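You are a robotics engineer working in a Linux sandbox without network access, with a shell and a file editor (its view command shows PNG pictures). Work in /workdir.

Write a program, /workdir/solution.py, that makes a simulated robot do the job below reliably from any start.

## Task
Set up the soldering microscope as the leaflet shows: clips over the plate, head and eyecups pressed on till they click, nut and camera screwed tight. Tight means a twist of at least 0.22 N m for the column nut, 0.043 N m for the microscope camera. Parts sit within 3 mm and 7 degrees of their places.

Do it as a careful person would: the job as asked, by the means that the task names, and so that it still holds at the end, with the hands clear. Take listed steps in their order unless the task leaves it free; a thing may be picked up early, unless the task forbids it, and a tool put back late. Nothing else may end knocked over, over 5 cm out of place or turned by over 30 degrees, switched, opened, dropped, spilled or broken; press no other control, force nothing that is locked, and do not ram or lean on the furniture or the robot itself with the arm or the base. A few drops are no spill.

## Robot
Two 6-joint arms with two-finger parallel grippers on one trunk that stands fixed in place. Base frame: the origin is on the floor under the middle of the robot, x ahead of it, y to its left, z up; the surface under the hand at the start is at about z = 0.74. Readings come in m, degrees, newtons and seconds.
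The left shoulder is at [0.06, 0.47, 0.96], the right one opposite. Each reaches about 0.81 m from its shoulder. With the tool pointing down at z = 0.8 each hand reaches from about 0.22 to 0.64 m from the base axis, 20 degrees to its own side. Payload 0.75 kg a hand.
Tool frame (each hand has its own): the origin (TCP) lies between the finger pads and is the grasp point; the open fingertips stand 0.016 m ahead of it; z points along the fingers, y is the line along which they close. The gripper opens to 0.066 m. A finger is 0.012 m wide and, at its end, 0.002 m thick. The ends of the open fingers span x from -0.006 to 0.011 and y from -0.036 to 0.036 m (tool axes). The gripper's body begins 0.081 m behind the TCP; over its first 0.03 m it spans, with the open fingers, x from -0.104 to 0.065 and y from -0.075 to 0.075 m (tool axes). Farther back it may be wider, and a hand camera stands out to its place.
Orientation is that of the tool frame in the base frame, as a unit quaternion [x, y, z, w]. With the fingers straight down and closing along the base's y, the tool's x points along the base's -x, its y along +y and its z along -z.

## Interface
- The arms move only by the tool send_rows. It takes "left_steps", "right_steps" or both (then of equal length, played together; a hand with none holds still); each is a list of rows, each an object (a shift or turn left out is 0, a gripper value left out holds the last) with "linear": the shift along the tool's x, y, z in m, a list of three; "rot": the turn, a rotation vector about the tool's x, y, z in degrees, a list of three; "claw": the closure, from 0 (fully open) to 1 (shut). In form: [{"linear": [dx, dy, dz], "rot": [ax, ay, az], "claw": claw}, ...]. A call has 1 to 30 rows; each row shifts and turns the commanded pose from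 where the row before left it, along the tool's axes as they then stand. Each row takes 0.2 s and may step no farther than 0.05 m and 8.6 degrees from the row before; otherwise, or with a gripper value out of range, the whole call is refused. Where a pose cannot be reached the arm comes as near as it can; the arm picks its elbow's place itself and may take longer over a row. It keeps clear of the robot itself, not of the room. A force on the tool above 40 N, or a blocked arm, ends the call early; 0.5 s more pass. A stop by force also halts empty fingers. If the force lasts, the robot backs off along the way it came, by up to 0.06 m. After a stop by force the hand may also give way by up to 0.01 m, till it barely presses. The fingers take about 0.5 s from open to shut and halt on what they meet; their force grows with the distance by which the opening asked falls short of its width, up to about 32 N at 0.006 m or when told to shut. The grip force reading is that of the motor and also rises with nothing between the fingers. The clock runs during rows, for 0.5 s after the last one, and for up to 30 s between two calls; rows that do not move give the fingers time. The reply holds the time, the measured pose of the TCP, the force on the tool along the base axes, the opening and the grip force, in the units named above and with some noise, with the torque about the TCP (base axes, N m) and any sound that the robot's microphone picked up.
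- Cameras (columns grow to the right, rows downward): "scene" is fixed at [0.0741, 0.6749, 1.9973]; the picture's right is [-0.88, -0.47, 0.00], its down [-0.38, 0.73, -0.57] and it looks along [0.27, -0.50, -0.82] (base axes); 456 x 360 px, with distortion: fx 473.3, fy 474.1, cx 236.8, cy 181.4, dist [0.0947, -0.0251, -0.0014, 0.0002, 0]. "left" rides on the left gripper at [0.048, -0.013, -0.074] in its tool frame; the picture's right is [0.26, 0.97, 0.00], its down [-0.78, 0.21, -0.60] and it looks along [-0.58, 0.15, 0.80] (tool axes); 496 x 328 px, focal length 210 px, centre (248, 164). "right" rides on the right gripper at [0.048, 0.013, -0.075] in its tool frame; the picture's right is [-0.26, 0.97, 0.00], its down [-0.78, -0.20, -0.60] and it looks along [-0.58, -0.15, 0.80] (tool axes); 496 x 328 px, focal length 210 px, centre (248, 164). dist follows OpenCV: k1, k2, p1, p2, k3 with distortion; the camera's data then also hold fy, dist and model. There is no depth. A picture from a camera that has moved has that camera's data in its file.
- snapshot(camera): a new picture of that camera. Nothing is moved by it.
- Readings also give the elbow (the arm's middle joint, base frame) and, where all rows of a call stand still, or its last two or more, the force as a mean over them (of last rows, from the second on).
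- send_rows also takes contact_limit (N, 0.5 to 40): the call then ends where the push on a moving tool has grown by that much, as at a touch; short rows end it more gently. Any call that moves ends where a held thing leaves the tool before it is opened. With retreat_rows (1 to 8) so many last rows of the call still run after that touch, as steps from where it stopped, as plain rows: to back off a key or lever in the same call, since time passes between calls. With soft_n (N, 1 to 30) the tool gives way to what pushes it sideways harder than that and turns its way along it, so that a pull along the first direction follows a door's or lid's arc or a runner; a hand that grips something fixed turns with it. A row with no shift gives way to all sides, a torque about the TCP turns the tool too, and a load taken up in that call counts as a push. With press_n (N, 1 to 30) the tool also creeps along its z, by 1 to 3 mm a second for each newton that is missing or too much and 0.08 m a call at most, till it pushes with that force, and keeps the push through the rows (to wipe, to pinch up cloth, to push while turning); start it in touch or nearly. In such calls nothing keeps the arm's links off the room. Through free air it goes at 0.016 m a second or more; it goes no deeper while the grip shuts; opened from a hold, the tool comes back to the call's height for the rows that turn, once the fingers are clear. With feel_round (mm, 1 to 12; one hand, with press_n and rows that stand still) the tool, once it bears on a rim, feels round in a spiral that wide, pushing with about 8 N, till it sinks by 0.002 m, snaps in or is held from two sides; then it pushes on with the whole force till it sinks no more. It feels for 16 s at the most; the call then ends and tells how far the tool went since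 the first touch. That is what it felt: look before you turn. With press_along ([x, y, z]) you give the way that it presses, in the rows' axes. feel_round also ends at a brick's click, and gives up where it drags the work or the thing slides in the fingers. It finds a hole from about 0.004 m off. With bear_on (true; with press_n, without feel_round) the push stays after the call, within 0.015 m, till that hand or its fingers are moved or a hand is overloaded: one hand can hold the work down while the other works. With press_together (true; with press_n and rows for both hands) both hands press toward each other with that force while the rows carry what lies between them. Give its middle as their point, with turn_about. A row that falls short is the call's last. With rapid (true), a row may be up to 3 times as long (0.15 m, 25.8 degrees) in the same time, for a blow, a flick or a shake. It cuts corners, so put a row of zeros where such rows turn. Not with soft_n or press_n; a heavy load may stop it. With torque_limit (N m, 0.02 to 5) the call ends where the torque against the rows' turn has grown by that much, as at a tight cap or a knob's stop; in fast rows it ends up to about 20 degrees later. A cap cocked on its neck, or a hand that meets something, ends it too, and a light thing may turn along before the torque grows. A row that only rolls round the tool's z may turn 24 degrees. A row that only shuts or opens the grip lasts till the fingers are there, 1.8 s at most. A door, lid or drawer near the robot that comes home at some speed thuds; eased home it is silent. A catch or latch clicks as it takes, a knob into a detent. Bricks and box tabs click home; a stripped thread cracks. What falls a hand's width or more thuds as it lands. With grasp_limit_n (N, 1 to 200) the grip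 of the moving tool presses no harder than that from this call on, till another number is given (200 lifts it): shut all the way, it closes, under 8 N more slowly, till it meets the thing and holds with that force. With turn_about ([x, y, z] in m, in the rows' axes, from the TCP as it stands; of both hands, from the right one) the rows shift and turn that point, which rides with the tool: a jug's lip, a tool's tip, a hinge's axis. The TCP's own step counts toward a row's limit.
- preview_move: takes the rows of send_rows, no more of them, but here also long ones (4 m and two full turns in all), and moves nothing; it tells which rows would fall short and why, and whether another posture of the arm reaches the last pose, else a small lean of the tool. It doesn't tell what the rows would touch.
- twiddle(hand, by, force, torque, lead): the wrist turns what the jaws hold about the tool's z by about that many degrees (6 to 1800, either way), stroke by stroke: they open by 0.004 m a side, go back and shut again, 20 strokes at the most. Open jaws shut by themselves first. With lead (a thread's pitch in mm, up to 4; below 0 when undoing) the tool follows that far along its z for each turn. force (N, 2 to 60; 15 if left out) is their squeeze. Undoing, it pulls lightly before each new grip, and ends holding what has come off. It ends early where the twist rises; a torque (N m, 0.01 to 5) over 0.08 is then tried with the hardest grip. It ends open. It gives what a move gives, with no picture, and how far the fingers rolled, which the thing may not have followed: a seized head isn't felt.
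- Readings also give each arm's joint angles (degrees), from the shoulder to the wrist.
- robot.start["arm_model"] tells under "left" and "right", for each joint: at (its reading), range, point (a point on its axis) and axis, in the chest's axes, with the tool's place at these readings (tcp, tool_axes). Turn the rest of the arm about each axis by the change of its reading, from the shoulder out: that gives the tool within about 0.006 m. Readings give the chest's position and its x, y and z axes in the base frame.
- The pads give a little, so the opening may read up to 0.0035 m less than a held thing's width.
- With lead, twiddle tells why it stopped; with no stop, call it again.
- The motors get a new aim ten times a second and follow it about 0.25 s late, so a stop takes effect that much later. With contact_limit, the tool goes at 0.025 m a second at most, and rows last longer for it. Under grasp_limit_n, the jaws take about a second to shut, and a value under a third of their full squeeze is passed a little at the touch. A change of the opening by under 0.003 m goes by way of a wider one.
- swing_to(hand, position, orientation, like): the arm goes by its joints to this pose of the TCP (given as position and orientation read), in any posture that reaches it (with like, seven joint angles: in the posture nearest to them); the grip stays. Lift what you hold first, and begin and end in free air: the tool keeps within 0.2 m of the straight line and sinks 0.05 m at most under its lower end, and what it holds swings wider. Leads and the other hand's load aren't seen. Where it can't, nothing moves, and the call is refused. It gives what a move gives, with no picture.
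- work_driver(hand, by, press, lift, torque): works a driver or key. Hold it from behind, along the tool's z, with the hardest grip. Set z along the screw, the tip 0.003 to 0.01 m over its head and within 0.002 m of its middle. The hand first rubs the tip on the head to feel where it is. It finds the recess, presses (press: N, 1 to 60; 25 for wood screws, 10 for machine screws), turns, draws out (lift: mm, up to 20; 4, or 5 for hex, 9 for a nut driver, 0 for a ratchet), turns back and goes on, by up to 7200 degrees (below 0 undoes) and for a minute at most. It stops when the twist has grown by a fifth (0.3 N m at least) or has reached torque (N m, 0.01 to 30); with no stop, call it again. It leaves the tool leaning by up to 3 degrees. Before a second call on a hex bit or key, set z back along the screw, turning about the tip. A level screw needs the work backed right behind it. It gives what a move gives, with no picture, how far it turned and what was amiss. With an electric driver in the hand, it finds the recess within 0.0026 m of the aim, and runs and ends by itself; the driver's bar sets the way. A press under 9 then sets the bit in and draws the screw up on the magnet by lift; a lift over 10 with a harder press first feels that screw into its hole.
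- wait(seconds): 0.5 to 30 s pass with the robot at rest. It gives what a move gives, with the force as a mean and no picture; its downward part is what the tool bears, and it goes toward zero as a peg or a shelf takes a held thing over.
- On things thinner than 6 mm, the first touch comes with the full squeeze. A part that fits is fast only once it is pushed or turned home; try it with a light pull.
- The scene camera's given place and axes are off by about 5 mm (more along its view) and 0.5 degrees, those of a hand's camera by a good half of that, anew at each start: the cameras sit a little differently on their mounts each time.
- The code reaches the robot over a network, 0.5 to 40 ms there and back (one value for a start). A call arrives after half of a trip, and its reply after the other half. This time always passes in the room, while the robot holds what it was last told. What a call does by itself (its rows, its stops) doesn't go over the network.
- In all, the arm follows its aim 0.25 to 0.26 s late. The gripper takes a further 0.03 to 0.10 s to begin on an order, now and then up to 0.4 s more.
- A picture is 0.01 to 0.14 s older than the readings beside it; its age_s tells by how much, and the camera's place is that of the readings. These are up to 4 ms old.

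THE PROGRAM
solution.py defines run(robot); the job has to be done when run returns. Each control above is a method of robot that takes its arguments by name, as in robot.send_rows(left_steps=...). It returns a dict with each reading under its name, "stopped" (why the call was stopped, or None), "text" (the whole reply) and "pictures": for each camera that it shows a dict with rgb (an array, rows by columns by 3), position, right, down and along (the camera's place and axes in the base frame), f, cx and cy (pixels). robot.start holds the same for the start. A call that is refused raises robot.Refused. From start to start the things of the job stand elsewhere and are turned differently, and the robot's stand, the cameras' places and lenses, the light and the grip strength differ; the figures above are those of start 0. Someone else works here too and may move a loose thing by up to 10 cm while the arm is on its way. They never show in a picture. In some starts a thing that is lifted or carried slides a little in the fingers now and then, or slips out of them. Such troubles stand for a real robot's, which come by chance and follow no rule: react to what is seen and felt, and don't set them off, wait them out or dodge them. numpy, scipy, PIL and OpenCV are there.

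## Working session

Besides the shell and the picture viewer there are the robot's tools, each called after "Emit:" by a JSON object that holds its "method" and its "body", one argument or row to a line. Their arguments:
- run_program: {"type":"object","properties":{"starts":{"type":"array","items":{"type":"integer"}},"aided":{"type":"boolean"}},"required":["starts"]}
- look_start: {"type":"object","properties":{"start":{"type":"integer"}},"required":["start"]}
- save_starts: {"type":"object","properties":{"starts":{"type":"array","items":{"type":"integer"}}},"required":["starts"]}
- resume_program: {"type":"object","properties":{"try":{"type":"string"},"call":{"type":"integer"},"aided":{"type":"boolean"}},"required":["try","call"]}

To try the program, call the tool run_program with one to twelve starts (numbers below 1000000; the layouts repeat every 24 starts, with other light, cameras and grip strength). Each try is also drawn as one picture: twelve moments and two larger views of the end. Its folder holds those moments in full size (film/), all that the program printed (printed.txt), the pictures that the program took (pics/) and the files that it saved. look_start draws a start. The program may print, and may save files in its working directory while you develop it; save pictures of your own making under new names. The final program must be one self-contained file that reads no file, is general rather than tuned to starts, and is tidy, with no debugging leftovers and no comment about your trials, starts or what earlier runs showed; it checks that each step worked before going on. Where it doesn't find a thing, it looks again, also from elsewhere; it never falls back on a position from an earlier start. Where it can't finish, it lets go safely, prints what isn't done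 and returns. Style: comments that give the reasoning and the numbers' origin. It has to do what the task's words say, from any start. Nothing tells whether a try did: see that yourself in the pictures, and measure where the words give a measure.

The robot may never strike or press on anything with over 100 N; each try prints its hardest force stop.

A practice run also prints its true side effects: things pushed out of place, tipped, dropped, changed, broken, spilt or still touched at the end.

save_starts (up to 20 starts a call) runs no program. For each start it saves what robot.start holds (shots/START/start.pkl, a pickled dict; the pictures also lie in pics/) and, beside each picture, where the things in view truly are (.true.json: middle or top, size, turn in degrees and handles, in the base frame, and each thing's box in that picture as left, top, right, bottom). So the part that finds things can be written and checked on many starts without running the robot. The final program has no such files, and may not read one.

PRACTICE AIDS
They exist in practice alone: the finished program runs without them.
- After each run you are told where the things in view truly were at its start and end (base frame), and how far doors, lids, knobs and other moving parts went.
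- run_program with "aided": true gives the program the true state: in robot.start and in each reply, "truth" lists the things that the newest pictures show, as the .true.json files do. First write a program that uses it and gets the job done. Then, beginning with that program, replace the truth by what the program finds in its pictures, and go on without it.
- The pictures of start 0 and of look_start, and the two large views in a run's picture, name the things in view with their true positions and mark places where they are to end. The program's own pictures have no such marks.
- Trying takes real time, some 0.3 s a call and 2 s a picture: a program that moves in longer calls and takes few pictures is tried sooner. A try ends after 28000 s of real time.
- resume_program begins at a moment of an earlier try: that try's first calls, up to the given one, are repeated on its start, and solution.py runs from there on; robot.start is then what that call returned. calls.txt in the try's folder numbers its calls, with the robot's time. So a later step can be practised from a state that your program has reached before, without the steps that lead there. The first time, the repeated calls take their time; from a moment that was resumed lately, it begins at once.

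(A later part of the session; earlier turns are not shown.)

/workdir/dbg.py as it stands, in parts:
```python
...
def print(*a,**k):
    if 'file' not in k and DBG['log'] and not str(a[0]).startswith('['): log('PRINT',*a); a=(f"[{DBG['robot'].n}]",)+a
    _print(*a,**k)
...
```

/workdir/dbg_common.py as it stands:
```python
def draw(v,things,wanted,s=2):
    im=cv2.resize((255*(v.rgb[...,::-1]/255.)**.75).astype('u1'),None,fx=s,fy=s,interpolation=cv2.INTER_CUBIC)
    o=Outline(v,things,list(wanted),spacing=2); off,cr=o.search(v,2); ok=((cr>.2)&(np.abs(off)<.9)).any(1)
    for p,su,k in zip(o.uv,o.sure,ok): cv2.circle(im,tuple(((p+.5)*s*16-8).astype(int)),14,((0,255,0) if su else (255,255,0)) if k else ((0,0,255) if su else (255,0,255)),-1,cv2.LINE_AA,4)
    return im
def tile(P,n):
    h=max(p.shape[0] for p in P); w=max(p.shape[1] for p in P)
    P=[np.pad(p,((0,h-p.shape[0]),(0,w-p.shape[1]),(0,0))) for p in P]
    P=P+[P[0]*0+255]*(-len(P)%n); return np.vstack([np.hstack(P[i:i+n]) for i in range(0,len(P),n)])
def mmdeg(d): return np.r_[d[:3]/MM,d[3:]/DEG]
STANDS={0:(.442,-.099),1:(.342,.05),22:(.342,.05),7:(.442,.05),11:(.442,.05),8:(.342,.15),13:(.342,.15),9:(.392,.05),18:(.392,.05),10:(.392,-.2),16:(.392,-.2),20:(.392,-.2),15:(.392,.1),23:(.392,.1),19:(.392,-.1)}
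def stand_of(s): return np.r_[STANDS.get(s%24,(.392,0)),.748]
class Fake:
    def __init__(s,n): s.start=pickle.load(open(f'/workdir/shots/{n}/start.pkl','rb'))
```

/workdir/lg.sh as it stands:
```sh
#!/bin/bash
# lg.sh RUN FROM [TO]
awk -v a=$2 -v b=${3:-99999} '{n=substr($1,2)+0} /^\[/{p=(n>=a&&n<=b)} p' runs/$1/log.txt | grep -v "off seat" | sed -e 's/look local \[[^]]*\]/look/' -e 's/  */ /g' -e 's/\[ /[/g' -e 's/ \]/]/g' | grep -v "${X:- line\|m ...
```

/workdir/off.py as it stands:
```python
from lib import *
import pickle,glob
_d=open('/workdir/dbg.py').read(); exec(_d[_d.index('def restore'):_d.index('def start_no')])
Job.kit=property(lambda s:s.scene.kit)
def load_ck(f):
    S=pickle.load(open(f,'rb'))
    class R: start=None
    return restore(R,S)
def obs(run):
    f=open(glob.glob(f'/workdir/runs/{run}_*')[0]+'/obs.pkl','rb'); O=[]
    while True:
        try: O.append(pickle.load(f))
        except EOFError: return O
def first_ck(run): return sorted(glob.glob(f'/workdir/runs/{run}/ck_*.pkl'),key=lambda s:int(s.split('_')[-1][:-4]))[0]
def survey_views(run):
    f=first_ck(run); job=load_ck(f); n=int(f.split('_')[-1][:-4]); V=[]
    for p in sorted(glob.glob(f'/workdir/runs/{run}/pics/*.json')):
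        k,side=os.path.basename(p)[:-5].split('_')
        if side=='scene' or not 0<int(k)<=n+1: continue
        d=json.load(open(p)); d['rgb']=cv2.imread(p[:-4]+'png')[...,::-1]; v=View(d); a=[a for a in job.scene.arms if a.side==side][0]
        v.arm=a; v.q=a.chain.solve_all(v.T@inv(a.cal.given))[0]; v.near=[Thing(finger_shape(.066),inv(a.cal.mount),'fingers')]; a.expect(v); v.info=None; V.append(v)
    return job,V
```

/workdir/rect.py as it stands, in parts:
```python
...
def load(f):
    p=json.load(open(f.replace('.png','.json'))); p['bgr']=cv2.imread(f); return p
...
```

Emit:
{"method": "run_program", "body": {
  "starts": [84,85,86,87,88,89,90,91,92,93,94,95],
  "aided": true
}}

```text
start 84: the program ran to its end; ended at 1358 s after 937 calls; force stops 0; side effects: none; picture: runs/062_start84/film.png
truly, at the start (base frame, m): stage plate middle [0.27, 0.193, 0.753], turned -42.0 degrees; stage clip middle [0.348, 0.326, 0.753], turned 89.0 degrees; stage clip middle [0.267, 0.351, 0.753], turned 164.0 degrees; focus arm middle [0.444, 0.236, 0.773], turned -90.0 degrees; red collar middle [0.28, 0.442, 0.746], turned -108.0 degrees; ring light middle [0.382, 0.437, 0.754], turned -159.0 degrees; zoom body middle [0.426, -0.16, 0.793], turned 16.0 degrees; eyepiece middle [0.323, -0.164, 0.773], turned -16.0 degrees; eyepiece middle [0.577, -0.25, 0.765], turned -47.0 degrees; camera adapter middle [0.386, -0.443, 0.768], turned 85.0 degrees; column nut middle [0.499, 0.366, 0.756], turned 166.0 degrees; microscope head middle [0.445, -0.287, 0.784], turned 100.0 degrees; eyecup middle [0.251, -0.134, 0.756], turned -2.0 degrees; microscope camera middle [0.284, -0.332, 0.769], turned 80.0 degrees; microscope stand middle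 [0.392, 0.001, 0.84], turned -90.0 degrees; microscope board middle [0.392, 0.001, 0.751], turned -90.0 degrees
truly, at the end (base frame, m): stage plate middle [0.353, 0.002, 0.773], turned 48.0 degrees; stage clip middle [0.369, 0.036, 0.776], turned -26.0 degrees; long spacer middle [0.458, 0.003, 0.819], turned 180.0 degrees; focus arm middle [0.4, 0.003, 0.882], turned -90.0 degrees; red collar middle [0.458, 0.002, 0.913], turned 0.0 degrees; ring light middle [0.352, 0.003, 0.865], turned -159.0 degrees; zoom body middle [0.359, 0.004, 0.891], turned -92.0 degrees; eyepiece middle [0.319, 0.036, 0.996], turned 15.0 degrees; eyepiece middle [0.317, -0.026, 0.996], turned 66.0 degrees; camera adapter middle [0.363, 0.003, 0.994], turned -160.0 degrees; column nut middle [0.458, 0.003, 0.927], turned 84.0 degrees; microscope head middle [0.343, 0.004, 0.964], turned -92.0 degrees; eyecup middle [0.304, -0.026, 1.019], turned -76.0 degrees; eyecup middle [0.306, 0.036, 1.019], turned -83.0 degrees; microscope camera middle [0.363, 0.003, 1.038], turned 92.0 degrees
[90] survey 16
[121] Trying again: there is no room for the fingers beside the stage clip.
[353] Trying again: something bars the way to the column nut.
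[937] END [] real 1219s cpu 125s

start 85: the program ran to its end; ended at 1577 s after 1060 calls; force stops 0; side effects: none; picture: runs/062_start85/film.png
truly, at the start (base frame, m): stage plate middle [0.25, 0.339, 0.753], turned -118.0 degrees; stage clip middle [0.432, 0.319, 0.753], turned 126.0 degrees; long spacer middle [0.523, 0.205, 0.777], turned 147.0 degrees; focus arm middle [0.394, 0.386, 0.773], turned -90.0 degrees; red collar middle [0.433, 0.606, 0.746], turned 34.0 degrees; ring light middle [0.458, 0.466, 0.762], turned -91.0 degrees; zoom body middle [0.558, 0.017, 0.785], turned 50.0 degrees; eyepiece middle [0.308, -0.076, 0.773], turned 77.0 degrees; eyepiece middle [0.221, 0.027, 0.773], turned -105.0 degrees; camera adapter middle [0.29, 0.012, 0.776], turned -144.0 degrees; column nut middle [0.358, 0.588, 0.748], turned -3.0 degrees; microscope head middle [0.409, -0.131, 0.784], turned -86.0 degrees; eyecup middle [0.37, -0.214, 0.756], turned 168.0 degrees; eyecup middle [0.289, -0.199, 0.756], turned 165.0 degrees; microscope camera middle [0.568, -0.082, 0.761], turned -59.0 degrees; microscope stand middle [0.342, 0.151, 0.84], turned -90.0 degrees
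truly, at the end (base frame, m): stage plate middle [0.304, 0.15, 0.773], turned -33.0 degrees; stage clip middle [0.321, 0.116, 0.776], turned -154.0 degrees; stage clip middle [0.321, 0.184, 0.776], turned -27.0 degrees; focus arm middle [0.351, 0.15, 0.882], turned -91.0 degrees; red collar middle [0.409, 0.149, 0.913], turned -1.0 degrees; zoom body middle [0.31, 0.152, 0.891], turned -93.0 degrees; eyepiece middle [0.268, 0.123, 0.996], turned 154.0 degrees; eyepiece middle [0.271, 0.185, 0.996], turned 160.0 degrees; camera adapter middle [0.314, 0.152, 0.994], turned 0.0 degrees; column nut middle [0.409, 0.15, 0.927], turned 171.0 degrees; microscope head middle [0.295, 0.153, 0.964], turned -93.0 degrees; eyecup middle [0.255, 0.124, 1.019], turned -96.0 degrees; eyecup middle [0.258, 0.186, 1.019], turned 40.0 degrees; microscope camera middle [0.314, 0.152, 1.038], turned -90.0 degrees
[89] survey 16
[290] Trying again: the left arm was stopped: stopped in row 11 (left hand): the held thing left the tool; the commanded pose is now the measured one.
[397] Trying again: the column nut is not where it was.
[727] Trying again: the eyepiece slipped out of the fingers.
[759] Trying again: the fingers do not get round the eyepiece.
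[1060] END [] real 1354s cpu 150s

start 86: the program ran to its end; ended at 1438 s after 1005 calls; force stops 0; side effects: none; picture: runs/062_start86/film.png
truly, at the start (base frame, m): stage plate middle [0.266, 0.379, 0.753], turned -33.0 degrees; stage clip middle [0.253, 0.204, 0.757], turned 6.0 degrees; stage clip middle [0.293, 0.311, 0.753], turned -107.0 degrees; long spacer middle [0.376, 0.145, 0.785], turned -61.0 degrees; focus arm middle [0.444, 0.236, 0.773], turned -90.0 degrees; red collar middle [0.577, 0.031, 0.746], turned -112.0 degrees; ring light middle [0.388, 0.379, 0.762], turned 11.0 degrees; zoom body middle [0.599, -0.137, 0.785], turned 163.0 degrees; eyepiece middle [0.453, -0.14, 0.773], turned -145.0 degrees; eyepiece middle [0.474, -0.26, 0.773], turned -89.0 degrees; camera adapter middle [0.331, -0.211, 0.776], turned 167.0 degrees; column nut middle [0.513, 0.138, 0.756], turned 154.0 degrees; microscope head middle [0.455, -0.367, 0.784], turned -58.0 degrees; eyecup middle [0.383, -0.202, 0.756], turned 72.0 degrees; eyecup middle [0.67, -0.224, 0.748], turned 129.0 degrees; microscope camera middle [0.343, -0.378, 0.769], turned 80.0 degrees
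truly, at the end (base frame, m): stage plate middle [0.352, 0.001, 0.773], turned 27.0 degrees; stage clip middle [0.369, 0.035, 0.776], turned -27.0 degrees; stage clip middle [0.369, -0.032, 0.776], turned -154.0 degrees; long spacer middle [0.457, 0.001, 0.819], turned 180.0 degrees; focus arm middle [0.399, 0.002, 0.882], turned -91.0 degrees; red collar middle [0.457, 0.001, 0.913], turned -1.0 degrees; ring light middle [0.351, 0.003, 0.865], turned -25.0 degrees; zoom body middle [0.357, 0.003, 0.891], turned -92.0 degrees; eyepiece middle [0.317, 0.035, 0.996], turned -98.0 degrees; eyepiece middle [0.317, -0.027, 0.996], turned -44.0 degrees; camera adapter middle [0.362, 0.003, 0.994], turned -6.0 degrees; column nut middle [0.457, 0.001, 0.927], turned 70.0 degrees; microscope head middle [0.342, 0.003, 0.964], turned -91.0 degrees; eyecup middle [0.303, -0.027, 1.019], turned 95.0 degrees; eyecup middle [0.304, 0.035, 1.019], turned -87.0 degrees; microscope camera middle [0.362, 0.003, 1.038], turned -89.0 degrees
[86] survey 16
[171] Trying again: the fingers do not get round the stage clip.
[270] Trying again: the fingers do not get round the stage clip.
[277] Trying again: the stage clip is not where it was.
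[439] Trying again: the fingers do not get round the column nut.
[1005] END [] real 1288s cpu 131s

start 87: the program ran to its end; ended at 1629 s after 1080 calls; force stops 0; side effects: none; picture: runs/062_start87/film.png
truly, at the start (base frame, m): stage plate middle [0.321, 0.501, 0.75], turned -20.0 degrees; stage clip middle [0.488, 0.255, 0.753], turned 125.0 degrees; stage clip middle [0.231, 0.424, 0.745], turned 94.0 degrees; long spacer middle [0.325, 0.29, 0.785], turned -123.0 degrees; focus arm middle [0.444, 0.336, 0.773], turned -90.0 degrees; red collar middle [0.429, 0.254, 0.754], turned -42.0 degrees; ring light middle [0.402, 0.426, 0.762], turned -90.0 degrees; zoom body middle [0.615, -0.059, 0.766], turned -71.0 degrees; eyepiece middle [0.314, -0.065, 0.773], turned 12.0 degrees; eyepiece middle [0.318, -0.39, 0.755], turned 155.0 degrees; camera adapter middle [0.486, -0.183, 0.776], turned 146.0 degrees; column nut middle [0.492, 0.436, 0.756], turned -90.0 degrees; microscope head middle [0.607, -0.126, 0.776], turned -154.0 degrees; eyecup middle [0.243, 0.067, 0.755], turned 97.0 degrees; eyecup middle [0.566, 0.137, 0.748], turned -55.0 degrees; microscope camera middle [0.473, -0.275, 0.769], turned -139.0 degrees
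truly, at the end (base frame, m): stage plate middle [0.352, 0.101, 0.773], turned -105.0 degrees; stage clip middle [0.369, 0.135, 0.776], turned -26.0 degrees; stage clip middle [0.369, 0.067, 0.776], turned -152.0 degrees; long spacer middle [0.457, 0.101, 0.819], turned -90.0 degrees; focus arm middle [0.399, 0.102, 0.882], turned -91.0 degrees; red collar middle [0.457, 0.101, 0.913], turned -1.0 degrees; ring light middle [0.351, 0.103, 0.865], turned -121.0 degrees; zoom body middle [0.358, 0.103, 0.891], turned -93.0 degrees; eyepiece middle [0.316, 0.074, 0.996], turned 55.0 degrees; eyepiece middle [0.319, 0.136, 0.996], turned -112.0 degrees; camera adapter middle [0.362, 0.103, 0.994], turned -174.0 degrees; column nut middle [0.457, 0.101, 0.927], turned 99.0 degrees; microscope head middle [0.343, 0.104, 0.964], turned -93.0 degrees; eyecup middle [0.306, 0.136, 1.019], turned 92.0 degrees; eyecup middle [0.303, 0.075, 1.019], turned -157.0 degrees; microscope camera middle [0.362, 0.103, 1.038], turned -89.0 degrees
[86] survey 16
[97] Trying again: the stage plate slipped out of the fingers.
[180] Trying again: the fingers do not get round the stage clip.
[627] Trying again: the zoom body lies otherwise than it seemed to.
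[716] Trying again: the microscope head is not where it was.
[1080] END [] real 1361s cpu 147s

start 88: the program ran to its end; ended at 1427 s after 958 calls; force stops 0; side effects: none; picture: runs/062_start88/film.png
truly, at the start (base frame, m): stage plate middle [0.265, 0.019, 0.753], turned 118.0 degrees; stage clip middle [0.512, 0.239, 0.745], turned -104.0 degrees; stage clip middle [0.278, 0.118, 0.753], turned 126.0 degrees; long spacer middle [0.599, -0.175, 0.757], turned 81.0 degrees; focus arm middle [0.444, 0.036, 0.773], turned -90.0 degrees; red collar middle [0.543, -0.232, 0.752], turned 175.0 degrees; ring light middle [0.44, 0.243, 0.754], turned 179.0 degrees; zoom body middle [0.449, -0.056, 0.793], turned 44.0 degrees; eyepiece middle [0.41, -0.321, 0.773], turned -73.0 degrees; eyepiece middle [0.354, -0.463, 0.773], turned 74.0 degrees; camera adapter middle [0.267, -0.554, 0.776], turned 48.0 degrees; column nut middle [0.438, 0.111, 0.756], turned -150.0 degrees; microscope head middle [0.423, -0.572, 0.784], turned 4.0 degrees; eyecup middle [0.596, -0.401, 0.748], turned 137.0 degrees; eyecup middle [0.409, -0.45, 0.756], turned -2.0 degrees; microscope camera middle [0.577, -0.56, 0.761], turned 22.0 degrees
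truly, at the end (base frame, m): stage plate middle [0.353, -0.197, 0.773], turned 89.0 degrees; stage clip middle [0.369, -0.231, 0.776], turned -153.0 degrees; stage clip middle [0.37, -0.164, 0.776], turned -25.0 degrees; long spacer middle [0.457, -0.197, 0.819], turned 0.0 degrees; focus arm middle [0.399, -0.197, 0.882], turned -91.0 degrees; red collar middle [0.457, -0.198, 0.913], turned 179.0 degrees; ring light middle [0.352, -0.195, 0.865], turned 59.0 degrees; zoom body middle [0.358, -0.195, 0.891], turned -93.0 degrees; eyepiece middle [0.319, -0.163, 0.996], turned 40.0 degrees; eyepiece middle [0.317, -0.225, 0.996], turned 153.0 degrees; camera adapter middle [0.362, -0.195, 0.994], turned 160.0 degrees; column nut middle [0.457, -0.198, 0.927], turned 111.0 degrees; microscope head middle [0.343, -0.195, 0.964], turned -92.0 degrees; eyecup middle [0.304, -0.224, 1.019], turned 162.0 degrees; eyecup middle [0.306, -0.162, 1.019], turned 63.0 degrees; microscope camera middle [0.362, -0.195, 1.038], turned 91.0 degrees
[86] survey 16
[341] Trying again: the column nut is not where it was.
[958] END [] real 1282s cpu 128s

start 89: the program ran to its end; ended at 1449 s after 1002 calls; force stops 0; side effects: none; picture: runs/062_start89/film.png
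truly, at the start (base frame, m): stage plate middle [0.267, 0.151, 0.753], turned -168.0 degrees; stage clip middle [0.351, 0.302, 0.753], turned -89.0 degrees; stage clip middle [0.363, 0.116, 0.753], turned -32.0 degrees; long spacer middle [0.303, 0.445, 0.757], turned 38.0 degrees; focus arm middle [0.444, 0.236, 0.773], turned -90.0 degrees; red collar middle [0.427, -0.133, 0.754], turned 39.0 degrees; ring light middle [0.472, 0.348, 0.762], turned 160.0 degrees; zoom body middle [0.628, -0.149, 0.764], turned -90.0 degrees; eyepiece middle [0.311, -0.293, 0.773], turned -51.0 degrees; eyepiece middle [0.458, -0.195, 0.773], turned -132.0 degrees; camera adapter middle [0.262, -0.198, 0.776], turned -7.0 degrees; column nut middle [0.381, 0.459, 0.748], turned -31.0 degrees; microscope head middle [0.493, -0.341, 0.784], turned 149.0 degrees; eyecup middle [0.546, 0.023, 0.753], turned -147.0 degrees; eyecup middle [0.364, -0.354, 0.756], turned 73.0 degrees; microscope camera middle [0.358, -0.162, 0.769], turned -17.0 degrees
truly, at the end (base frame, m): stage plate middle [0.352, 0.003, 0.773], turned -72.0 degrees; stage clip middle [0.369, -0.031, 0.776], turned -153.0 degrees; stage clip middle [0.369, 0.036, 0.776], turned -24.0 degrees; long spacer middle [0.457, 0.003, 0.819], turned -179.0 degrees; focus arm middle [0.399, 0.003, 0.882], turned -90.0 degrees; red collar middle [0.457, 0.003, 0.913], turned 0.0 degrees; ring light middle [0.351, 0.003, 0.865], turned 179.0 degrees; zoom body middle [0.357, 0.003, 0.891], turned -91.0 degrees; eyepiece middle [0.316, -0.027, 0.996], turned -19.0 degrees; eyepiece middle [0.317, 0.035, 0.996], turned -108.0 degrees; camera adapter middle [0.361, 0.003, 0.994], turned -17.0 degrees; column nut middle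 [0.457, 0.004, 0.927], turned -111.0 degrees; microscope head middle [0.342, 0.004, 0.964], turned -91.0 degrees; eyecup middle [0.304, 0.035, 1.019], turned 113.0 degrees; eyecup middle [0.303, -0.027, 1.019], turned 112.0 degrees; microscope camera middle [0.361, 0.003, 1.038], turned 91.0 degrees
[86] survey 16
[1002] END [] real 1314s cpu 131s

start 90: the program ran to its end; ended at 1360 s after 951 calls; force stops 0; side effects: none; picture: runs/062_start90/film.png
truly, at the start (base frame, m): stage plate middle [0.335, 0.189, 0.753], turned -75.0 degrees; stage clip middle [0.313, 0.259, 0.753], turned -53.0 degrees; stage clip middle [0.249, 0.318, 0.753], turned 16.0 degrees; long spacer middle [0.499, 0.5, 0.777], turned 113.0 degrees; focus arm middle [0.444, 0.286, 0.773], turned -90.0 degrees; red collar middle [0.443, 0.215, 0.754], turned 35.0 degrees; ring light middle [0.38, 0.442, 0.76], turned -159.0 degrees; zoom body middle [0.388, -0.082, 0.793], turned 72.0 degrees; eyepiece middle [0.32, -0.166, 0.773], turned -23.0 degrees; camera adapter middle [0.27, -0.3, 0.776], turned 118.0 degrees; column nut middle [0.476, 0.414, 0.756], turned -133.0 degrees; microscope head middle [0.491, -0.194, 0.784], turned -7.0 degrees; eyecup middle [0.646, -0.082, 0.748], turned -66.0 degrees; eyecup middle [0.428, -0.309, 0.756], turned -144.0 degrees; microscope camera middle [0.337, -0.375, 0.76], turned -169.0 degrees; microscope stand middle [0.392, 0.051, 0.84], turned -90.0 degrees
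truly, at the end (base frame, m): stage plate middle [0.352, 0.052, 0.773], turned -87.0 degrees; stage clip middle [0.368, 0.086, 0.776], turned -27.0 degrees; long spacer middle [0.457, 0.052, 0.819], turned 90.0 degrees; focus arm middle [0.399, 0.053, 0.882], turned -91.0 degrees; red collar middle [0.457, 0.052, 0.913], turned -1.0 degrees; ring light middle [0.351, 0.053, 0.865], turned 134.0 degrees; zoom body middle [0.357, 0.054, 0.891], turned -92.0 degrees; eyepiece middle [0.319, 0.087, 0.996], turned -19.0 degrees; eyepiece middle [0.315, 0.025, 0.996], turned 65.0 degrees; camera adapter middle [0.361, 0.053, 0.994], turned 162.0 degrees; column nut middle [0.457, 0.052, 0.927], turned 160.0 degrees; microscope head middle [0.342, 0.054, 0.964], turned -94.0 degrees; eyecup middle [0.302, 0.026, 1.019], turned 45.0 degrees; eyecup middle [0.306, 0.088, 1.019], turned 104.0 degrees; microscope camera middle [0.361, 0.053, 1.038], turned 90.0 degrees
[89] survey 16
[951] END [] real 1253s cpu 136s

start 91: the program ran to its end; ended at 1474 s after 1003 calls; force stops 0; side effects: none; picture: runs/062_start91/film.png
truly, at the start (base frame, m): stage plate middle [0.277, 0.035, 0.753], turned 117.0 degrees; stage clip middle [0.237, 0.113, 0.75], turned 13.0 degrees; stage clip middle [0.411, 0.081, 0.753], turned 178.0 degrees; long spacer middle [0.443, 0.031, 0.785], turned 152.0 degrees; focus arm middle [0.444, 0.136, 0.773], turned -90.0 degrees; red collar middle [0.368, 0.351, 0.746], turned 9.0 degrees; ring light middle [0.504, 0.31, 0.754], turned 143.0 degrees; zoom body middle [0.463, -0.339, 0.793], turned 143.0 degrees; eyepiece middle [0.58, -0.121, 0.765], turned -51.0 degrees; eyepiece middle [0.343, -0.471, 0.773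], turned 102.0 degrees; camera adapter middle [0.437, -0.525, 0.755], turned 180.0 degrees; column nut middle [0.29, 0.205, 0.756], turned 138.0 degrees; microscope head middle [0.641, -0.306, 0.776], turned 37.0 degrees; eyecup middle [0.288, -0.469, 0.756], turned 122.0 degrees; eyecup middle [0.384, -0.248, 0.756], turned 82.0 degrees; microscope camera middle [0.571, -0.184, 0.761], turned -8.0 degrees
truly, at the end (base frame, m): stage plate middle [0.354, -0.096, 0.773], turned 161.0 degrees; stage clip middle [0.371, -0.13, 0.776], turned -153.0 degrees; stage clip middle [0.371, -0.063, 0.776], turned -26.0 degrees; long spacer middle [0.459, -0.097, 0.819], turned 90.0 degrees; focus arm middle [0.401, -0.096, 0.882], turned -90.0 degrees; red collar middle [0.46, -0.097, 0.913], turned 90.0 degrees; ring light middle [0.354, -0.096, 0.865], turned 132.0 degrees; zoom body middle [0.361, -0.096, 0.891], turned -91.0 degrees; eyepiece middle [0.32, -0.126, 0.996], turned 61.0 degrees; eyepiece middle [0.321, -0.064, 0.996], turned -164.0 degrees; camera adapter middle [0.365, -0.096, 0.994], turned 133.0 degrees; column nut middle [0.459, -0.096, 0.927], turned 103.0 degrees; microscope head middle [0.346, -0.096, 0.964], turned -91.0 degrees; eyecup middle [0.307, -0.126, 1.019], turned 140.0 degrees; eyecup middle [0.308, -0.064, 1.019], turned 109.0 degrees; microscope camera middle [0.365, -0.096, 1.038], turned 91.0 degrees
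[85] survey 16
[1003] END [] real 1281s cpu 139s

start 92: the program ran to its end; ended at 1402 s after 954 calls; force stops 0; side effects: none; picture: runs/062_start92/film.png
truly, at the start (base frame, m): stage plate middle [0.291, -0.054, 0.753], turned 110.0 degrees; stage clip middle [0.527, 0.143, 0.753], turned -87.0 degrees; stage clip middle [0.353, 0.02, 0.753], turned -45.0 degrees; long spacer middle [0.509, -0.311, 0.785], turned 3.0 degrees; focus arm middle [0.46, 0.031, 0.773], turned 100.0 degrees; red collar middle [0.322, -0.322, 0.754], turned 72.0 degrees; ring light middle [0.313, 0.19, 0.76], turned 113.0 degrees; zoom body middle [0.579, -0.187, 0.785], turned -178.0 degrees; eyepiece middle [0.331, -0.692, 0.755], turned -1.0 degrees; eyepiece middle [0.323, -0.384, 0.773], turned -87.0 degrees; camera adapter middle [0.531, -0.572, 0.776], turned 35.0 degrees; column nut middle [0.456, 0.185, 0.755], turned 29.0 degrees; microscope head middle [0.686, -0.363, 0.776], turned 168.0 degrees; eyecup middle [0.499, -0.088, 0.756], turned -178.0 degrees; eyecup middle [0.343, -0.441, 0.756], turned -38.0 degrees; microscope camera middle [0.386, -0.347, 0.769], turned -150.0 degrees
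truly, at the end (base frame, m): stage plate middle [0.352, -0.199, 0.773], turned 89.0 degrees; stage clip middle [0.369, -0.165, 0.776], turned -31.0 degrees; stage clip middle [0.369, -0.232, 0.776], turned -154.0 degrees; long spacer middle [0.458, -0.199, 0.819], turned -90.0 degrees; focus arm middle [0.399, -0.199, 0.882], turned -90.0 degrees; red collar middle [0.458, -0.199, 0.913], turned -91.0 degrees; ring light middle [0.352, -0.197, 0.865], turned -29.0 degrees; zoom body middle [0.358, -0.198, 0.891], turned -93.0 degrees; eyepiece middle [0.316, -0.226, 0.996], turned 80.0 degrees; eyepiece middle [0.32, -0.164, 0.996], turned -43.0 degrees; camera adapter middle [0.363, -0.198, 0.994], turned 138.0 degrees; column nut middle [0.457, -0.199, 0.927], turned 135.0 degrees; microscope head middle [0.343, -0.197, 0.964], turned -94.0 degrees; eyecup middle [0.307, -0.163, 1.019], turned -165.0 degrees; eyecup middle [0.303, -0.225, 1.019], turned 14.0 degrees; microscope camera middle [0.362, -0.198, 1.038], turned -90.0 degrees
[86] survey 16
[564] Trying again: something bars the way to the zoom body.
[620] Trying again: the fingers do not get round the microscope head.
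[954] END [] real 1268s cpu 126s

start 93: the program ran to its end; ended at 1541 s after 1042 calls; force stops 0; side effects: none; picture: runs/062_start93/film.png
truly, at the start (base frame, m): stage plate middle [0.271, 0.173, 0.753], turned -123.0 degrees; stage clip middle [0.38, 0.428, 0.745], turned 129.0 degrees; stage clip middle [0.341, 0.346, 0.753], turned -174.0 degrees; long spacer middle [0.441, 0.306, 0.785], turned 88.0 degrees; focus arm middle [0.444, 0.236, 0.773], turned -90.0 degrees; red collar middle [0.362, 0.12, 0.754], turned 84.0 degrees; ring light middle [0.501, 0.404, 0.759], turned 5.0 degrees; zoom body middle [0.579, -0.038, 0.785], turned 63.0 degrees; eyepiece middle [0.394, -0.205, 0.773], turned 71.0 degrees; eyepiece middle [0.317, -0.453, 0.765], turned -30.0 degrees; camera adapter middle [0.312, -0.267, 0.776], turned -132.0 degrees; column nut middle [0.492, 0.336, 0.756], turned -90.0 degrees; microscope head middle [0.394, -0.4, 0.781], turned 94.0 degrees; eyecup middle [0.589, 0.046, 0.748], turned -127.0 degrees; eyecup middle [0.497, -0.384, 0.754], turned -78.0 degrees; microscope camera middle [0.607, -0.118, 0.761], turned -96.0 degrees
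truly, at the end (base frame, m): stage plate middle [0.353, 0.002, 0.773], turned 115.0 degrees; stage clip middle [0.369, -0.031, 0.776], turned -153.0 degrees; stage clip middle [0.37, 0.036, 0.776], turned -24.0 degrees; long spacer middle [0.458, 0.002, 0.819], turned 90.0 degrees; focus arm middle [0.399, 0.002, 0.882], turned -90.0 degrees; red collar middle [0.458, 0.002, 0.913], turned 89.0 degrees; ring light middle [0.352, 0.003, 0.865], turned -48.0 degrees; zoom body middle [0.358, 0.003, 0.891], turned -92.0 degrees; eyepiece middle [0.32, 0.037, 0.996], turned 166.0 degrees; eyepiece middle [0.315, -0.025, 0.996], turned 63.0 degrees; camera adapter middle [0.362, 0.002, 0.994], turned 57.0 degrees; column nut middle [0.457, 0.003, 0.927], turned -39.0 degrees; microscope head middle [0.343, 0.004, 0.964], turned -95.0 degrees; eyecup middle [0.302, -0.024, 1.019], turned 154.0 degrees; eyecup middle [0.307, 0.038, 1.019], turned 107.0 degrees; microscope camera middle [0.362, 0.002, 1.038], turned 92.0 degrees
[86] survey 16
[97] Trying again: the left arm was stopped: stopped in row 2 (left hand): the held thing left the tool; the commanded pose is now the measured one.
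[104] Trying again: the stage plate is not where it was.
[157] Trying again: the stage clip is not where it was.
[387] Trying again: the fingers do not get round the column nut.
[400] Trying again: the fingers do not get round the column nut.
[1042] END [] real 1331s cpu 131s

start 94: the program ran to its end; ended at 1546 s after 1039 calls; force stops 0; side effects: none; picture: runs/062_start94/film.png
truly, at the start (base frame, m): stage plate middle [0.448, 0.19, 0.753], turned -103.0 degrees; stage clip middle [0.322, 0.386, 0.753], turned 58.0 degrees; stage clip middle [0.274, 0.188, 0.753], turned -88.0 degrees; long spacer middle [0.519, 0.064, 0.777], turned 129.0 degrees; focus arm middle [0.394, 0.286, 0.773], turned -90.0 degrees; red collar middle [0.387, 0.367, 0.754], turned 62.0 degrees; ring light middle [0.367, 0.484, 0.754], turned -118.0 degrees; zoom body middle [0.252, -0.303, 0.793], turned -3.0 degrees; eyepiece middle [0.584, -0.028, 0.765], turned -120.0 degrees; eyepiece middle [0.346, -0.273, 0.773], turned -157.0 degrees; camera adapter middle [0.237, -0.229, 0.776], turned -90.0 degrees; column nut middle [0.343, 0.2, 0.756], turned 7.0 degrees; microscope head middle [0.571, -0.178, 0.776], turned 94.0 degrees; eyecup middle [0.319, -0.067, 0.756], turned -150.0 degrees; eyecup middle [0.422, -0.317, 0.756], turned 172.0 degrees; microscope camera middle [0.287, -0.167, 0.769], turned -93.0 degrees
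truly, at the end (base frame, m): stage clip middle [0.32, 0.086, 0.776], turned -27.0 degrees; long spacer middle [0.408, 0.051, 0.819], turned 179.0 degrees; focus arm middle [0.35, 0.052, 0.882], turned -91.0 degrees; red collar middle [0.408, 0.051, 0.913], turned -1.0 degrees; ring light middle [0.303, 0.054, 0.865], turned -153.0 degrees; zoom body middle [0.309, 0.054, 0.891], turned -94.0 degrees; eyepiece middle [0.268, 0.024, 0.996], turned -9.0 degrees; eyepiece middle [0.269, 0.085, 0.996], turned -111.0 degrees; camera adapter middle [0.313, 0.054, 0.994], turned 162.0 degrees; column nut middle [0.408, 0.051, 0.927], turned -167.0 degrees; microscope head middle [0.294, 0.054, 0.964], turned -91.0 degrees; eyecup middle [0.256, 0.085, 1.019], turned -93.0 degrees; eyecup middle [0.255, 0.024, 1.019], turned -145.0 degrees; microscope camera middle [0.313, 0.054, 1.038], turned 91.0 degrees; folded teal t-shirt middle [0.372, 0.831, 0.769], turned -89.0 degrees
[89] survey 16
[176] Trying again: the stage clip is not where it was.
[294] Trying again: the fingers do not get round the long spacer.
[666] Trying again: the key of the zoom body does not find its slot.
[1039] END [] real 1377s cpu 157s

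start 95: the program ran to its end; ended at 1913 s after 1156 calls; force stops 2, the hardest at 40 N; side effects: mi eye1 on the floor; picture: runs/062_start95/film.png
truly, at the start (base frame, m): stage plate middle [0.302, 0.479, 0.753], turned -88.0 degrees; stage clip middle [0.407, 0.536, 0.745], turned 38.0 degrees; stage clip middle [0.249, 0.238, 0.753], turned 67.0 degrees; long spacer middle [0.573, 0.152, 0.777], turned -87.0 degrees; focus arm middle [0.444, 0.336, 0.773], turned -90.0 degrees; red collar middle [0.375, 0.217, 0.754], turned 155.0 degrees; ring light middle [0.278, 0.306, 0.762], turned 104.0 degrees; zoom body middle [0.527, -0.069, 0.793], turned -79.0 degrees; eyepiece middle [0.298, -0.025, 0.773], turned 95.0 degrees; eyepiece middle [0.457, -0.095, 0.773], turned 89.0 degrees; camera adapter middle [0.452, -0.327, 0.755], turned -1.0 degrees; column nut middle [0.501, 0.547, 0.748], turned -172.0 degrees; microscope head middle [0.603, -0.195, 0.776], turned 146.0 degrees; eyecup middle [0.27, -0.277, 0.756], turned -7.0 degrees; eyecup middle [0.249, -0.216, 0.756], turned -79.0 degrees; microscope camera middle [0.38, -0.17, 0.769], turned 15.0 degrees
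truly, at the end (base frame, m): stage plate middle [0.355, 0.1, 0.773], turned -151.0 degrees; stage clip middle [0.371, 0.066, 0.776], turned -153.0 degrees; stage clip middle [0.372, 0.133, 0.776], turned -25.0 degrees; long spacer middle [0.46, 0.099, 0.819], turned -90.0 degrees; focus arm middle [0.402, 0.1, 0.882], turned -90.0 degrees; red collar middle [0.46, 0.099, 0.913], turned 90.0 degrees; ring light middle [0.355, 0.101, 0.865], turned 87.0 degrees; zoom body middle [0.36, 0.097, 0.891], turned -121.0 degrees; eyepiece middle [0.299, -0.025, 0.773], turned 95.0 degrees; camera adapter middle [0.452, -0.327, 0.755], turned -1.0 degrees; column nut middle [0.46, 0.1, 0.927], turned -50.0 degrees; microscope head middle [0.348, 0.105, 0.964], turned -124.0 degrees; eyecup middle [0.25, -0.216, 0.756], turned -79.0 degrees
[86] survey 16
[573] Trying again: the right arm was stopped: stopped in row 4 (right hand): the force on the tool passed its limit at 40 N (the readings are from after the stop); the commanded pose is now the measured one.
[576] Trying again: as it is held, the microscope head cannot be put there.
[580] Trying again: the right arm was stopped: stopped in row 5 (right hand): the force on the tool passed its limit at 40 N (the readings are from after the stop); the commanded pose is now the measured one.
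[639] Trying again: the eyepiece does not go in.
[672] Trying again: the eyepiece does not go in.
[754] Trying again: the eyepiece sticks.
[774] Trying again: the eyepiece is not where it was.
[875] Trying again: the eyepiece is nowhere to be seen.
[967] Trying again: the eyepiece is nowhere to be seen.
[1063] Trying again: the eyepiece is nowhere to be seen.
[1152] Trying again: the eyepiece is nowhere to be seen.
[1152] GIVEN UP eyepiece
[1156] END ['eyepiece', 'eyepiece', 'eyecup', 'eyecup', 'camera adapter', 'microscope camera'] real 1531s cpu 280s
```

```bash
cd /workdir; X=mass W=230 ./lg.sh 062_start95 530 620
```

```text
[530] grip 66.0 -> 66.1 0.0 [-0.3 -0.7 0.7 -0.2 0.1 0.]
[531] line 11 miss [0.4 0.2 2.6 0.1 -0.1 0.] F [6.9 14.1 -1.6]
[532] line 26 miss [-0.8 -0.2 3.2 0.2 -0.2 -0.] F [5.8 13.4 -1.3]
[533] look stand [0.1 -0.4 -0.] 0.64 | zoom body 0.77/453 d[1.1 -0.1 -0.1 -0.1 0.2 0.2] truth-me [0.7 -0.7 0.2] tilt 0/0
[533] settle zoom body [0.2 -0. 0.2 -0.1]
[536] look stand [0.4 -0.4 -0.1] 0.75
[539] look stand [0.5 -0.2 -0.] 0.62
[539] POINT zoom body best 0 0.57 at0 0.57 turned by 0 now 0.0 [-89.0]
[539] CHECKPOINT zoom body real 762s cpu 79s
[539] PLAN microscope head right cost 4.4 lean 30 rank 1 final True 0s
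[542] look stand [0.5 -0.2 -0.] 0.00 | microscope head 0.75/622 d[-0.3 0.2 0. -0.1 -0. 0.] truth-me [-0.1 -0.1 -0.2] tilt 0/0
[543] line 24 miss [0.9 -0.1 -1.9 0.1 0.3 -0.3] F [3.2 2.7 1.8]
[544] look stand [0.5 -0.2 -0.] 0.00 | microscope head 0.77/1222 d[-0.1 0.2 -0. -0. 0.1 0.] truth-me [-0.1 -0.3 -0.2] tilt 0/0
[545] grip 53.6 -> 54.0 0.1 [-0.4 -0.1 -0.3 0.1 0.3 0.2]
[546] line 10 miss [-0.9 0.6 2.3 0.1 -0.2 -0.] F [2. 1. 2.7]
[547] line 3 miss [-0.6 0.7 -0.9 -0.1 0.1 -0.1] F [-11.9 -9.1 1.8]
[548] line 8 miss [-0.3 0.7 1.6 0. -0.1 -0.] F [-0.3 0.8 3.5]
[549] line 2 miss [-0.4 0. -0.2 -0. 0. -0.1] F [-4.8 -3.5 2.8]
[550] grip 0.0 -> 29.6 25.1 [-0.6 -0.5 -1.6 0.1 0.1 -0.1]
[551] line 30 miss [-0.9 -1.5 0.2 -0.4 0. 0.2] F [9. 6. -7.7]
[552] look stand [0.5 -0.2 -0.] 0.00 | held 0.64/517 d[-1.3 0.1 -2. 0.2 -0.4 -0.2] truth-me [0.2 -0.2 -0.7] tilt 0/1
[555] look stand [0.3 -0.2 -0.] 0.57 | zoom body 0.00/0 d[0. -0. -0. -0. -0. 0.] truth-me [0.7 -1. 0.2] tilt 0/0 | held 0.70/513 d[0.2 -0.1 0.2 0. 0.7 0.] truth-me [0.9 0.3 -0.3] tilt 1/1
[556] line 13 miss [0.2 1.6 -1.3 0. 0.3 0.] F [12.4 21.7 1.5]
[557] look stand [0.2 -0.2 -0.1] 0.57 | zoom body 0.00/0 d[0. 0. -0. -0. 0. 0.] truth-me [0.7 -0.4 0.1] tilt 0/0 | held 0.65/517 d[-0.1 -0.2 -0.8 1. -0.3 -0.4] truth-me [0.4 0. -0.5] tilt 1/1
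[558] line 5 miss [-0.5 0.4 3.4 0.2 -0.3 -0.1] F [9.1 16.6 -0.4]
[559] line 12 miss [-1.3 1.4 5.9 0.8 -0.2 -0.] F [8.1 14. 6.2]
[559] touch() h 16.1 -> 8.4 off [-1. 2.3 0.8 -0.2 -0.] F [8.1 14. 6.2]
[560] look stand [0.1 -0.3 -0.1] 0.57 | zoom body 0.00/0 d[0. -0. -0. 0. -0. 0.] truth-me [0.7 0.1 0.1] tilt 0/0 | held 0.64/494 d[-0.1 0.1 0.7 -1.7 0.4 1.4] truth-me [0.4 -0.8 0.] tilt 1/2
[561] stir(2, 0.002) h 8.1 -> 5.3 off [-1.8 -2.9 -0.4 0.2 0.2] F [-6.2 -12.6 -4.6]
[562] look stand [0. -0.4 -0.1] 0.50 | zoom body 0.00/0 d[0. -0. -0. 0. -0. 0.] truth-me [0.7 0.2 0.1] tilt 0/0 | held 0.71/464 d[-0. 0.2 -0.3 2.4 -3.4 0.3] truth-me [0.9 -0.3 -0.5] tilt 3/4
[563] stir(1, 0) h 5.3 -> 5.9 off [0.1 -2. 0.2 -0. 0.2] F [-8.6 -14. -6.9]
[564] look stand [0.1 -0.4 -0.1] 0.79 | zoom body 0.00/0 d[0. -0. -0. -0. -0. -0.] truth-me [0.7 0.1 0.1] tilt 0/0 | held 0.78/499 d[0.1 -0. 0.2 0.5 -2.4 1.1] truth-me [0.6 -0.1 -0.1] tilt 3/3
[565] stir(2, 0) h 5.6 -> 5.6 off [0.2 -2.3 -0.2 -0.3 0.1] F [-7.3 -13.6 -5.4]
[566] press step [-0.2 -2.8 -2.9 -0.8 -0.4 0.3] F [6.7 12.6 10.2]
[567] press step [0.1 0. -0.1 0. 0.2 0.] F [1.2 3.2 8.5]
[568] press step [0.9 0.7 -4.3 -0.2 -0. -0.5] F [2.5 4.9 15.1]
[569] press step [-0.1 0.2 -2.8 0.6 0.4 -0.4] F [2. 4.9 21.1]
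[570] press step [-0.4 0.4 -0.4 0.4 -0.3 -0.1] F [-3.3 -3.4 24.1]
[571] press step [-0. 0.9 -0.2 -0.5 0.1 0.7] F [-10.3 -17.2 20.6]
[572] press step [0. 0.2 -0.2 0.1 -0.1 -0.1] F [-1.3 0.2 32.8]
[573] REPLY send_rows stopped in row 4 (right hand): the force on the tool passed its limit at 40 N (the readings are from after the stop); the commanded pose is now the measured one {}
[573] PRINT Trying again: the right arm was stopped: stopped in row 4 (right hand): the force on the tool passed its limit at 40 N (the readings are from after the stop); the commanded pose is now the measured one.
[575] look stand [0.1 -0.4 -0.1] 0.75 | held 0.51/396 d[-1.6 0.4 -1.6 3.8 2.6 1.5] truth-me [0.8 1.1 5.3] tilt 4/5
[576] edge step [1.5 0.1 32.4 1.5 -0.7 -0.2] F [12.5 21.4 2.9]
[576] PRINT Trying again: as it is held, the microscope head cannot be put there.
[578] look stand [0.2 -0.2 -0.1] 0.57 | held 0.47/421 d[1.4 -0.2 0.2 1.6 0.3 6.] truth-me [1.1 0.9 4.4] tilt 6/3
[580] REPLY send_rows stopped in row 5 (right hand): the force on the tool passed its limit at 40 N (the readings are from after the stop); the commanded pose is now the measured one {'heard': 'snap'}
[580] PRINT Trying again: the right arm was stopped: stopped in row 5 (right hand): the force on the tool passed its limit at 40 N (the readings are from after the stop); the commanded pose is now the measured one.
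[581] grip 45.6 -> 45.5 0.2 [-0.1 3.4 14.2 1.7 -0.6 0.2]
[582] line 9 miss [1.4 -0.7 25.3 2.3 -1.3 -0.1] F [2.2 4.7 -0.7]
[583] line 11 miss [0.9 -1. 17.4 1.8 -1. -0.] F [1.2 2.8 -4.1]
[595] settle microscope head [12.5 10.1 5. -8.9]
[595] CHECKPOINT microscope head real 832s cpu 86s
[595] PLAN eyepiece right cost 2.0 lean 30 rank 0 final True 6s
[600] grip 66.0 -> 65.9 0.1 [-0.7 1. -0.2 0.2 0.3 0.2]
[601] look stand [0.4 -0.3 -0.2] 0.83 | eyepiece 0.88/149 d[0.3 -0.1 -0.2 -0. -0. 0.2] truth-me [-0.3 0. 0.2] tilt 0/0
[602] line 28 miss [0.7 -0.3 1.6 0.2 0. -0.3] F [-4.6 -5.8 3.5]
[603] look stand [0.4 -0.3 -0.2] 0.81 | eyepiece 0.90/329 d[0.1 -0.1 -0.3 -0.1 0. -0.5] truth-me [-0.4 0.1 0.3] tilt 0/0
[604] grip 53.8 -> 53.7 0.1 [-0.9 1.1 -0.3 0.1 0.4 0.1]
[605] line 13 miss [-0.4 1.2 -0.1 0. 0.1 0.4] F [-3.9 -5.5 3.9]
[606] line 8 miss [-0.4 1.1 -0.2 -0. -0.2 0.1] F [-4.6 -5.2 3.2]
[607] grip 0.0 -> 28.5 24.4 [-0.2 -0. -0. 0.2 0.4 -0.4]
[608] line 30 miss [-0. 1.3 0.6 0.2 0.2 0.1] F [0.8 0.8 -6.6]
[609] look stand [0.4 -0.3 -0.1] 0.82 | held 0.85/197 d[0.2 0.2 -0.5 0.4 -0.4 -0.4] truth-me [0.4 -0.4 0.5] tilt 1/0
[612] look stand [0.4 -0.3 -0.1] 0.00 | microscope head 0.12/303 d[-0.4 -0.2 -0.2 -0. -0. 0.4] truth-me [-8.2 3.6 2.5] tilt 4/0 | held 0.78/221 d[-0. 0.1 -0.1 0. 0.5 -0.2] truth-me [-0.2 0.2 -0.6] tilt 30/30
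[613] line 14 miss [-1. 0.2 1.7 0.3 0. -0.1] F [4.3 20.4 2.5]
[614] look stand [0.4 -0.3 -0.1] 0.00 | microscope head 0.23/339 d[-0.8 -0.6 -0.3 -0.1 -0.3 1.6] truth-me [-7.7 4.2 2.7] tilt 4/0 | held 0.78/223 d[0. -0. -0. -0. -0. -0.] truth-me [0.2 -0.5 -0.5] tilt 30/30
[615] line 8 miss [-1.1 0.7 2.7 0.6 -0. 0.2] F [3.7 18.2 3.3]
[616] line 12 miss [-7.3 3.9 7.4 0.7 -0.7 1.] F [-1. 7.3 9.7]
[616] touch() h 31.3 -> 25.7 off [-14.6 5.5 0.7 -0.7 1.] F [-1. 7.3 9.7]
[617] stir(3.0, 0.002) h 25.7 -> 26.6 off [-14.9 0.4 -0.5 -0.2 0.1] F [-0.5 11.6 1.8]
[618] line 4 miss [0.1 -0.9 -3.5 -0.4 -0. -0.2] F [-1. -5.2 -4.5]
[619] look stand [0.4 -0.3 -0.2] 0.00 | microscope head 0.12/358 d[-0.3 0.4 -0.1 0. 0. -0.1] truth-me [-8.4 2.3 1.5] tilt 6/0 | held 0.76/222 d[-0. 0. 0. -0. 0. -0.1] truth-me [0.7 0.2 0.3] tilt 30/30
[620] line 5 miss [-2.9 1. 0.1 -0.3 -0. 0.3] F [-4.5 -14.2 -3.3]
```

```bash
cd /workdir; cat > t81.py <<'E'
import sys,pickle
run=sys.argv[1]; a,b=int(sys.argv[2]),int(sys.argv[3]); names=sys.argv[4:]
f=open(f'runs/{run}/obs.pkl','rb')
while True:
    try: o=pickle.load(f)
    except EOFError: break
    if a<=o['n']<=b: print(o['n'],[(x['name'][-6:],[round(c,4) for c in x['centre']],x['yaw'],x['tilt']) for x in o['truth'] if any(n in x['name'] for n in names)])
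E
python t81.py 062_start95 555 615 zoom head; python vo.py 062_start95 564 575 578
```

```text
555 [('m body', [0.359, 0.1, 0.891], -89.0, 0), ('e head', [0.345, 0.101, 0.994], -89.0, 1)]
557 [('m body', [0.359, 0.1, 0.891], -89.0, 0), ('e head', [0.344, 0.102, 0.98], -90.0, 1)]
560 [('m body', [0.359, 0.1, 0.891], -89.0, 0), ('e head', [0.342, 0.102, 0.973], -89.0, 1)]
562 [('m body', [0.359, 0.1, 0.891], -90.0, 0), ('e head', [0.343, 0.098, 0.969], -90.0, 3)]
564 [('m body', [0.359, 0.1, 0.891], -90.0, 0), ('e head', [0.344, 0.098, 0.97], -90.0, 3)]
575 [('m body', [0.36, 0.1, 0.891], -90.0, 0), ('e head', [0.344, 0.098, 0.966], -93.0, 4)]
578 [('m body', [0.361, 0.103, 0.925], -96.0, 2), ('e head', [0.346, 0.1, 1.0], -100.0, 6)]
601 [('m body', [0.357, 0.101, 0.894], -96.0, 6), ('e head', [0.335, 0.104, 0.967], -99.0, 4)]
603 [('m body', [0.357, 0.101, 0.894], -96.0, 6), ('e head', [0.335, 0.104, 0.967], -99.0, 4)]
609 [('m body', [0.357, 0.101, 0.894], -96.0, 6), ('e head', [0.335, 0.104, 0.967], -99.0, 4)]
612 [('m body', [0.357, 0.101, 0.894], -96.0, 6), ('e head', [0.335, 0.104, 0.967], -99.0, 4)]
614 [('m body', [0.357, 0.101, 0.894], -96.0, 6), ('e head', [0.335, 0.104, 0.967], -99.0, 4)]
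```

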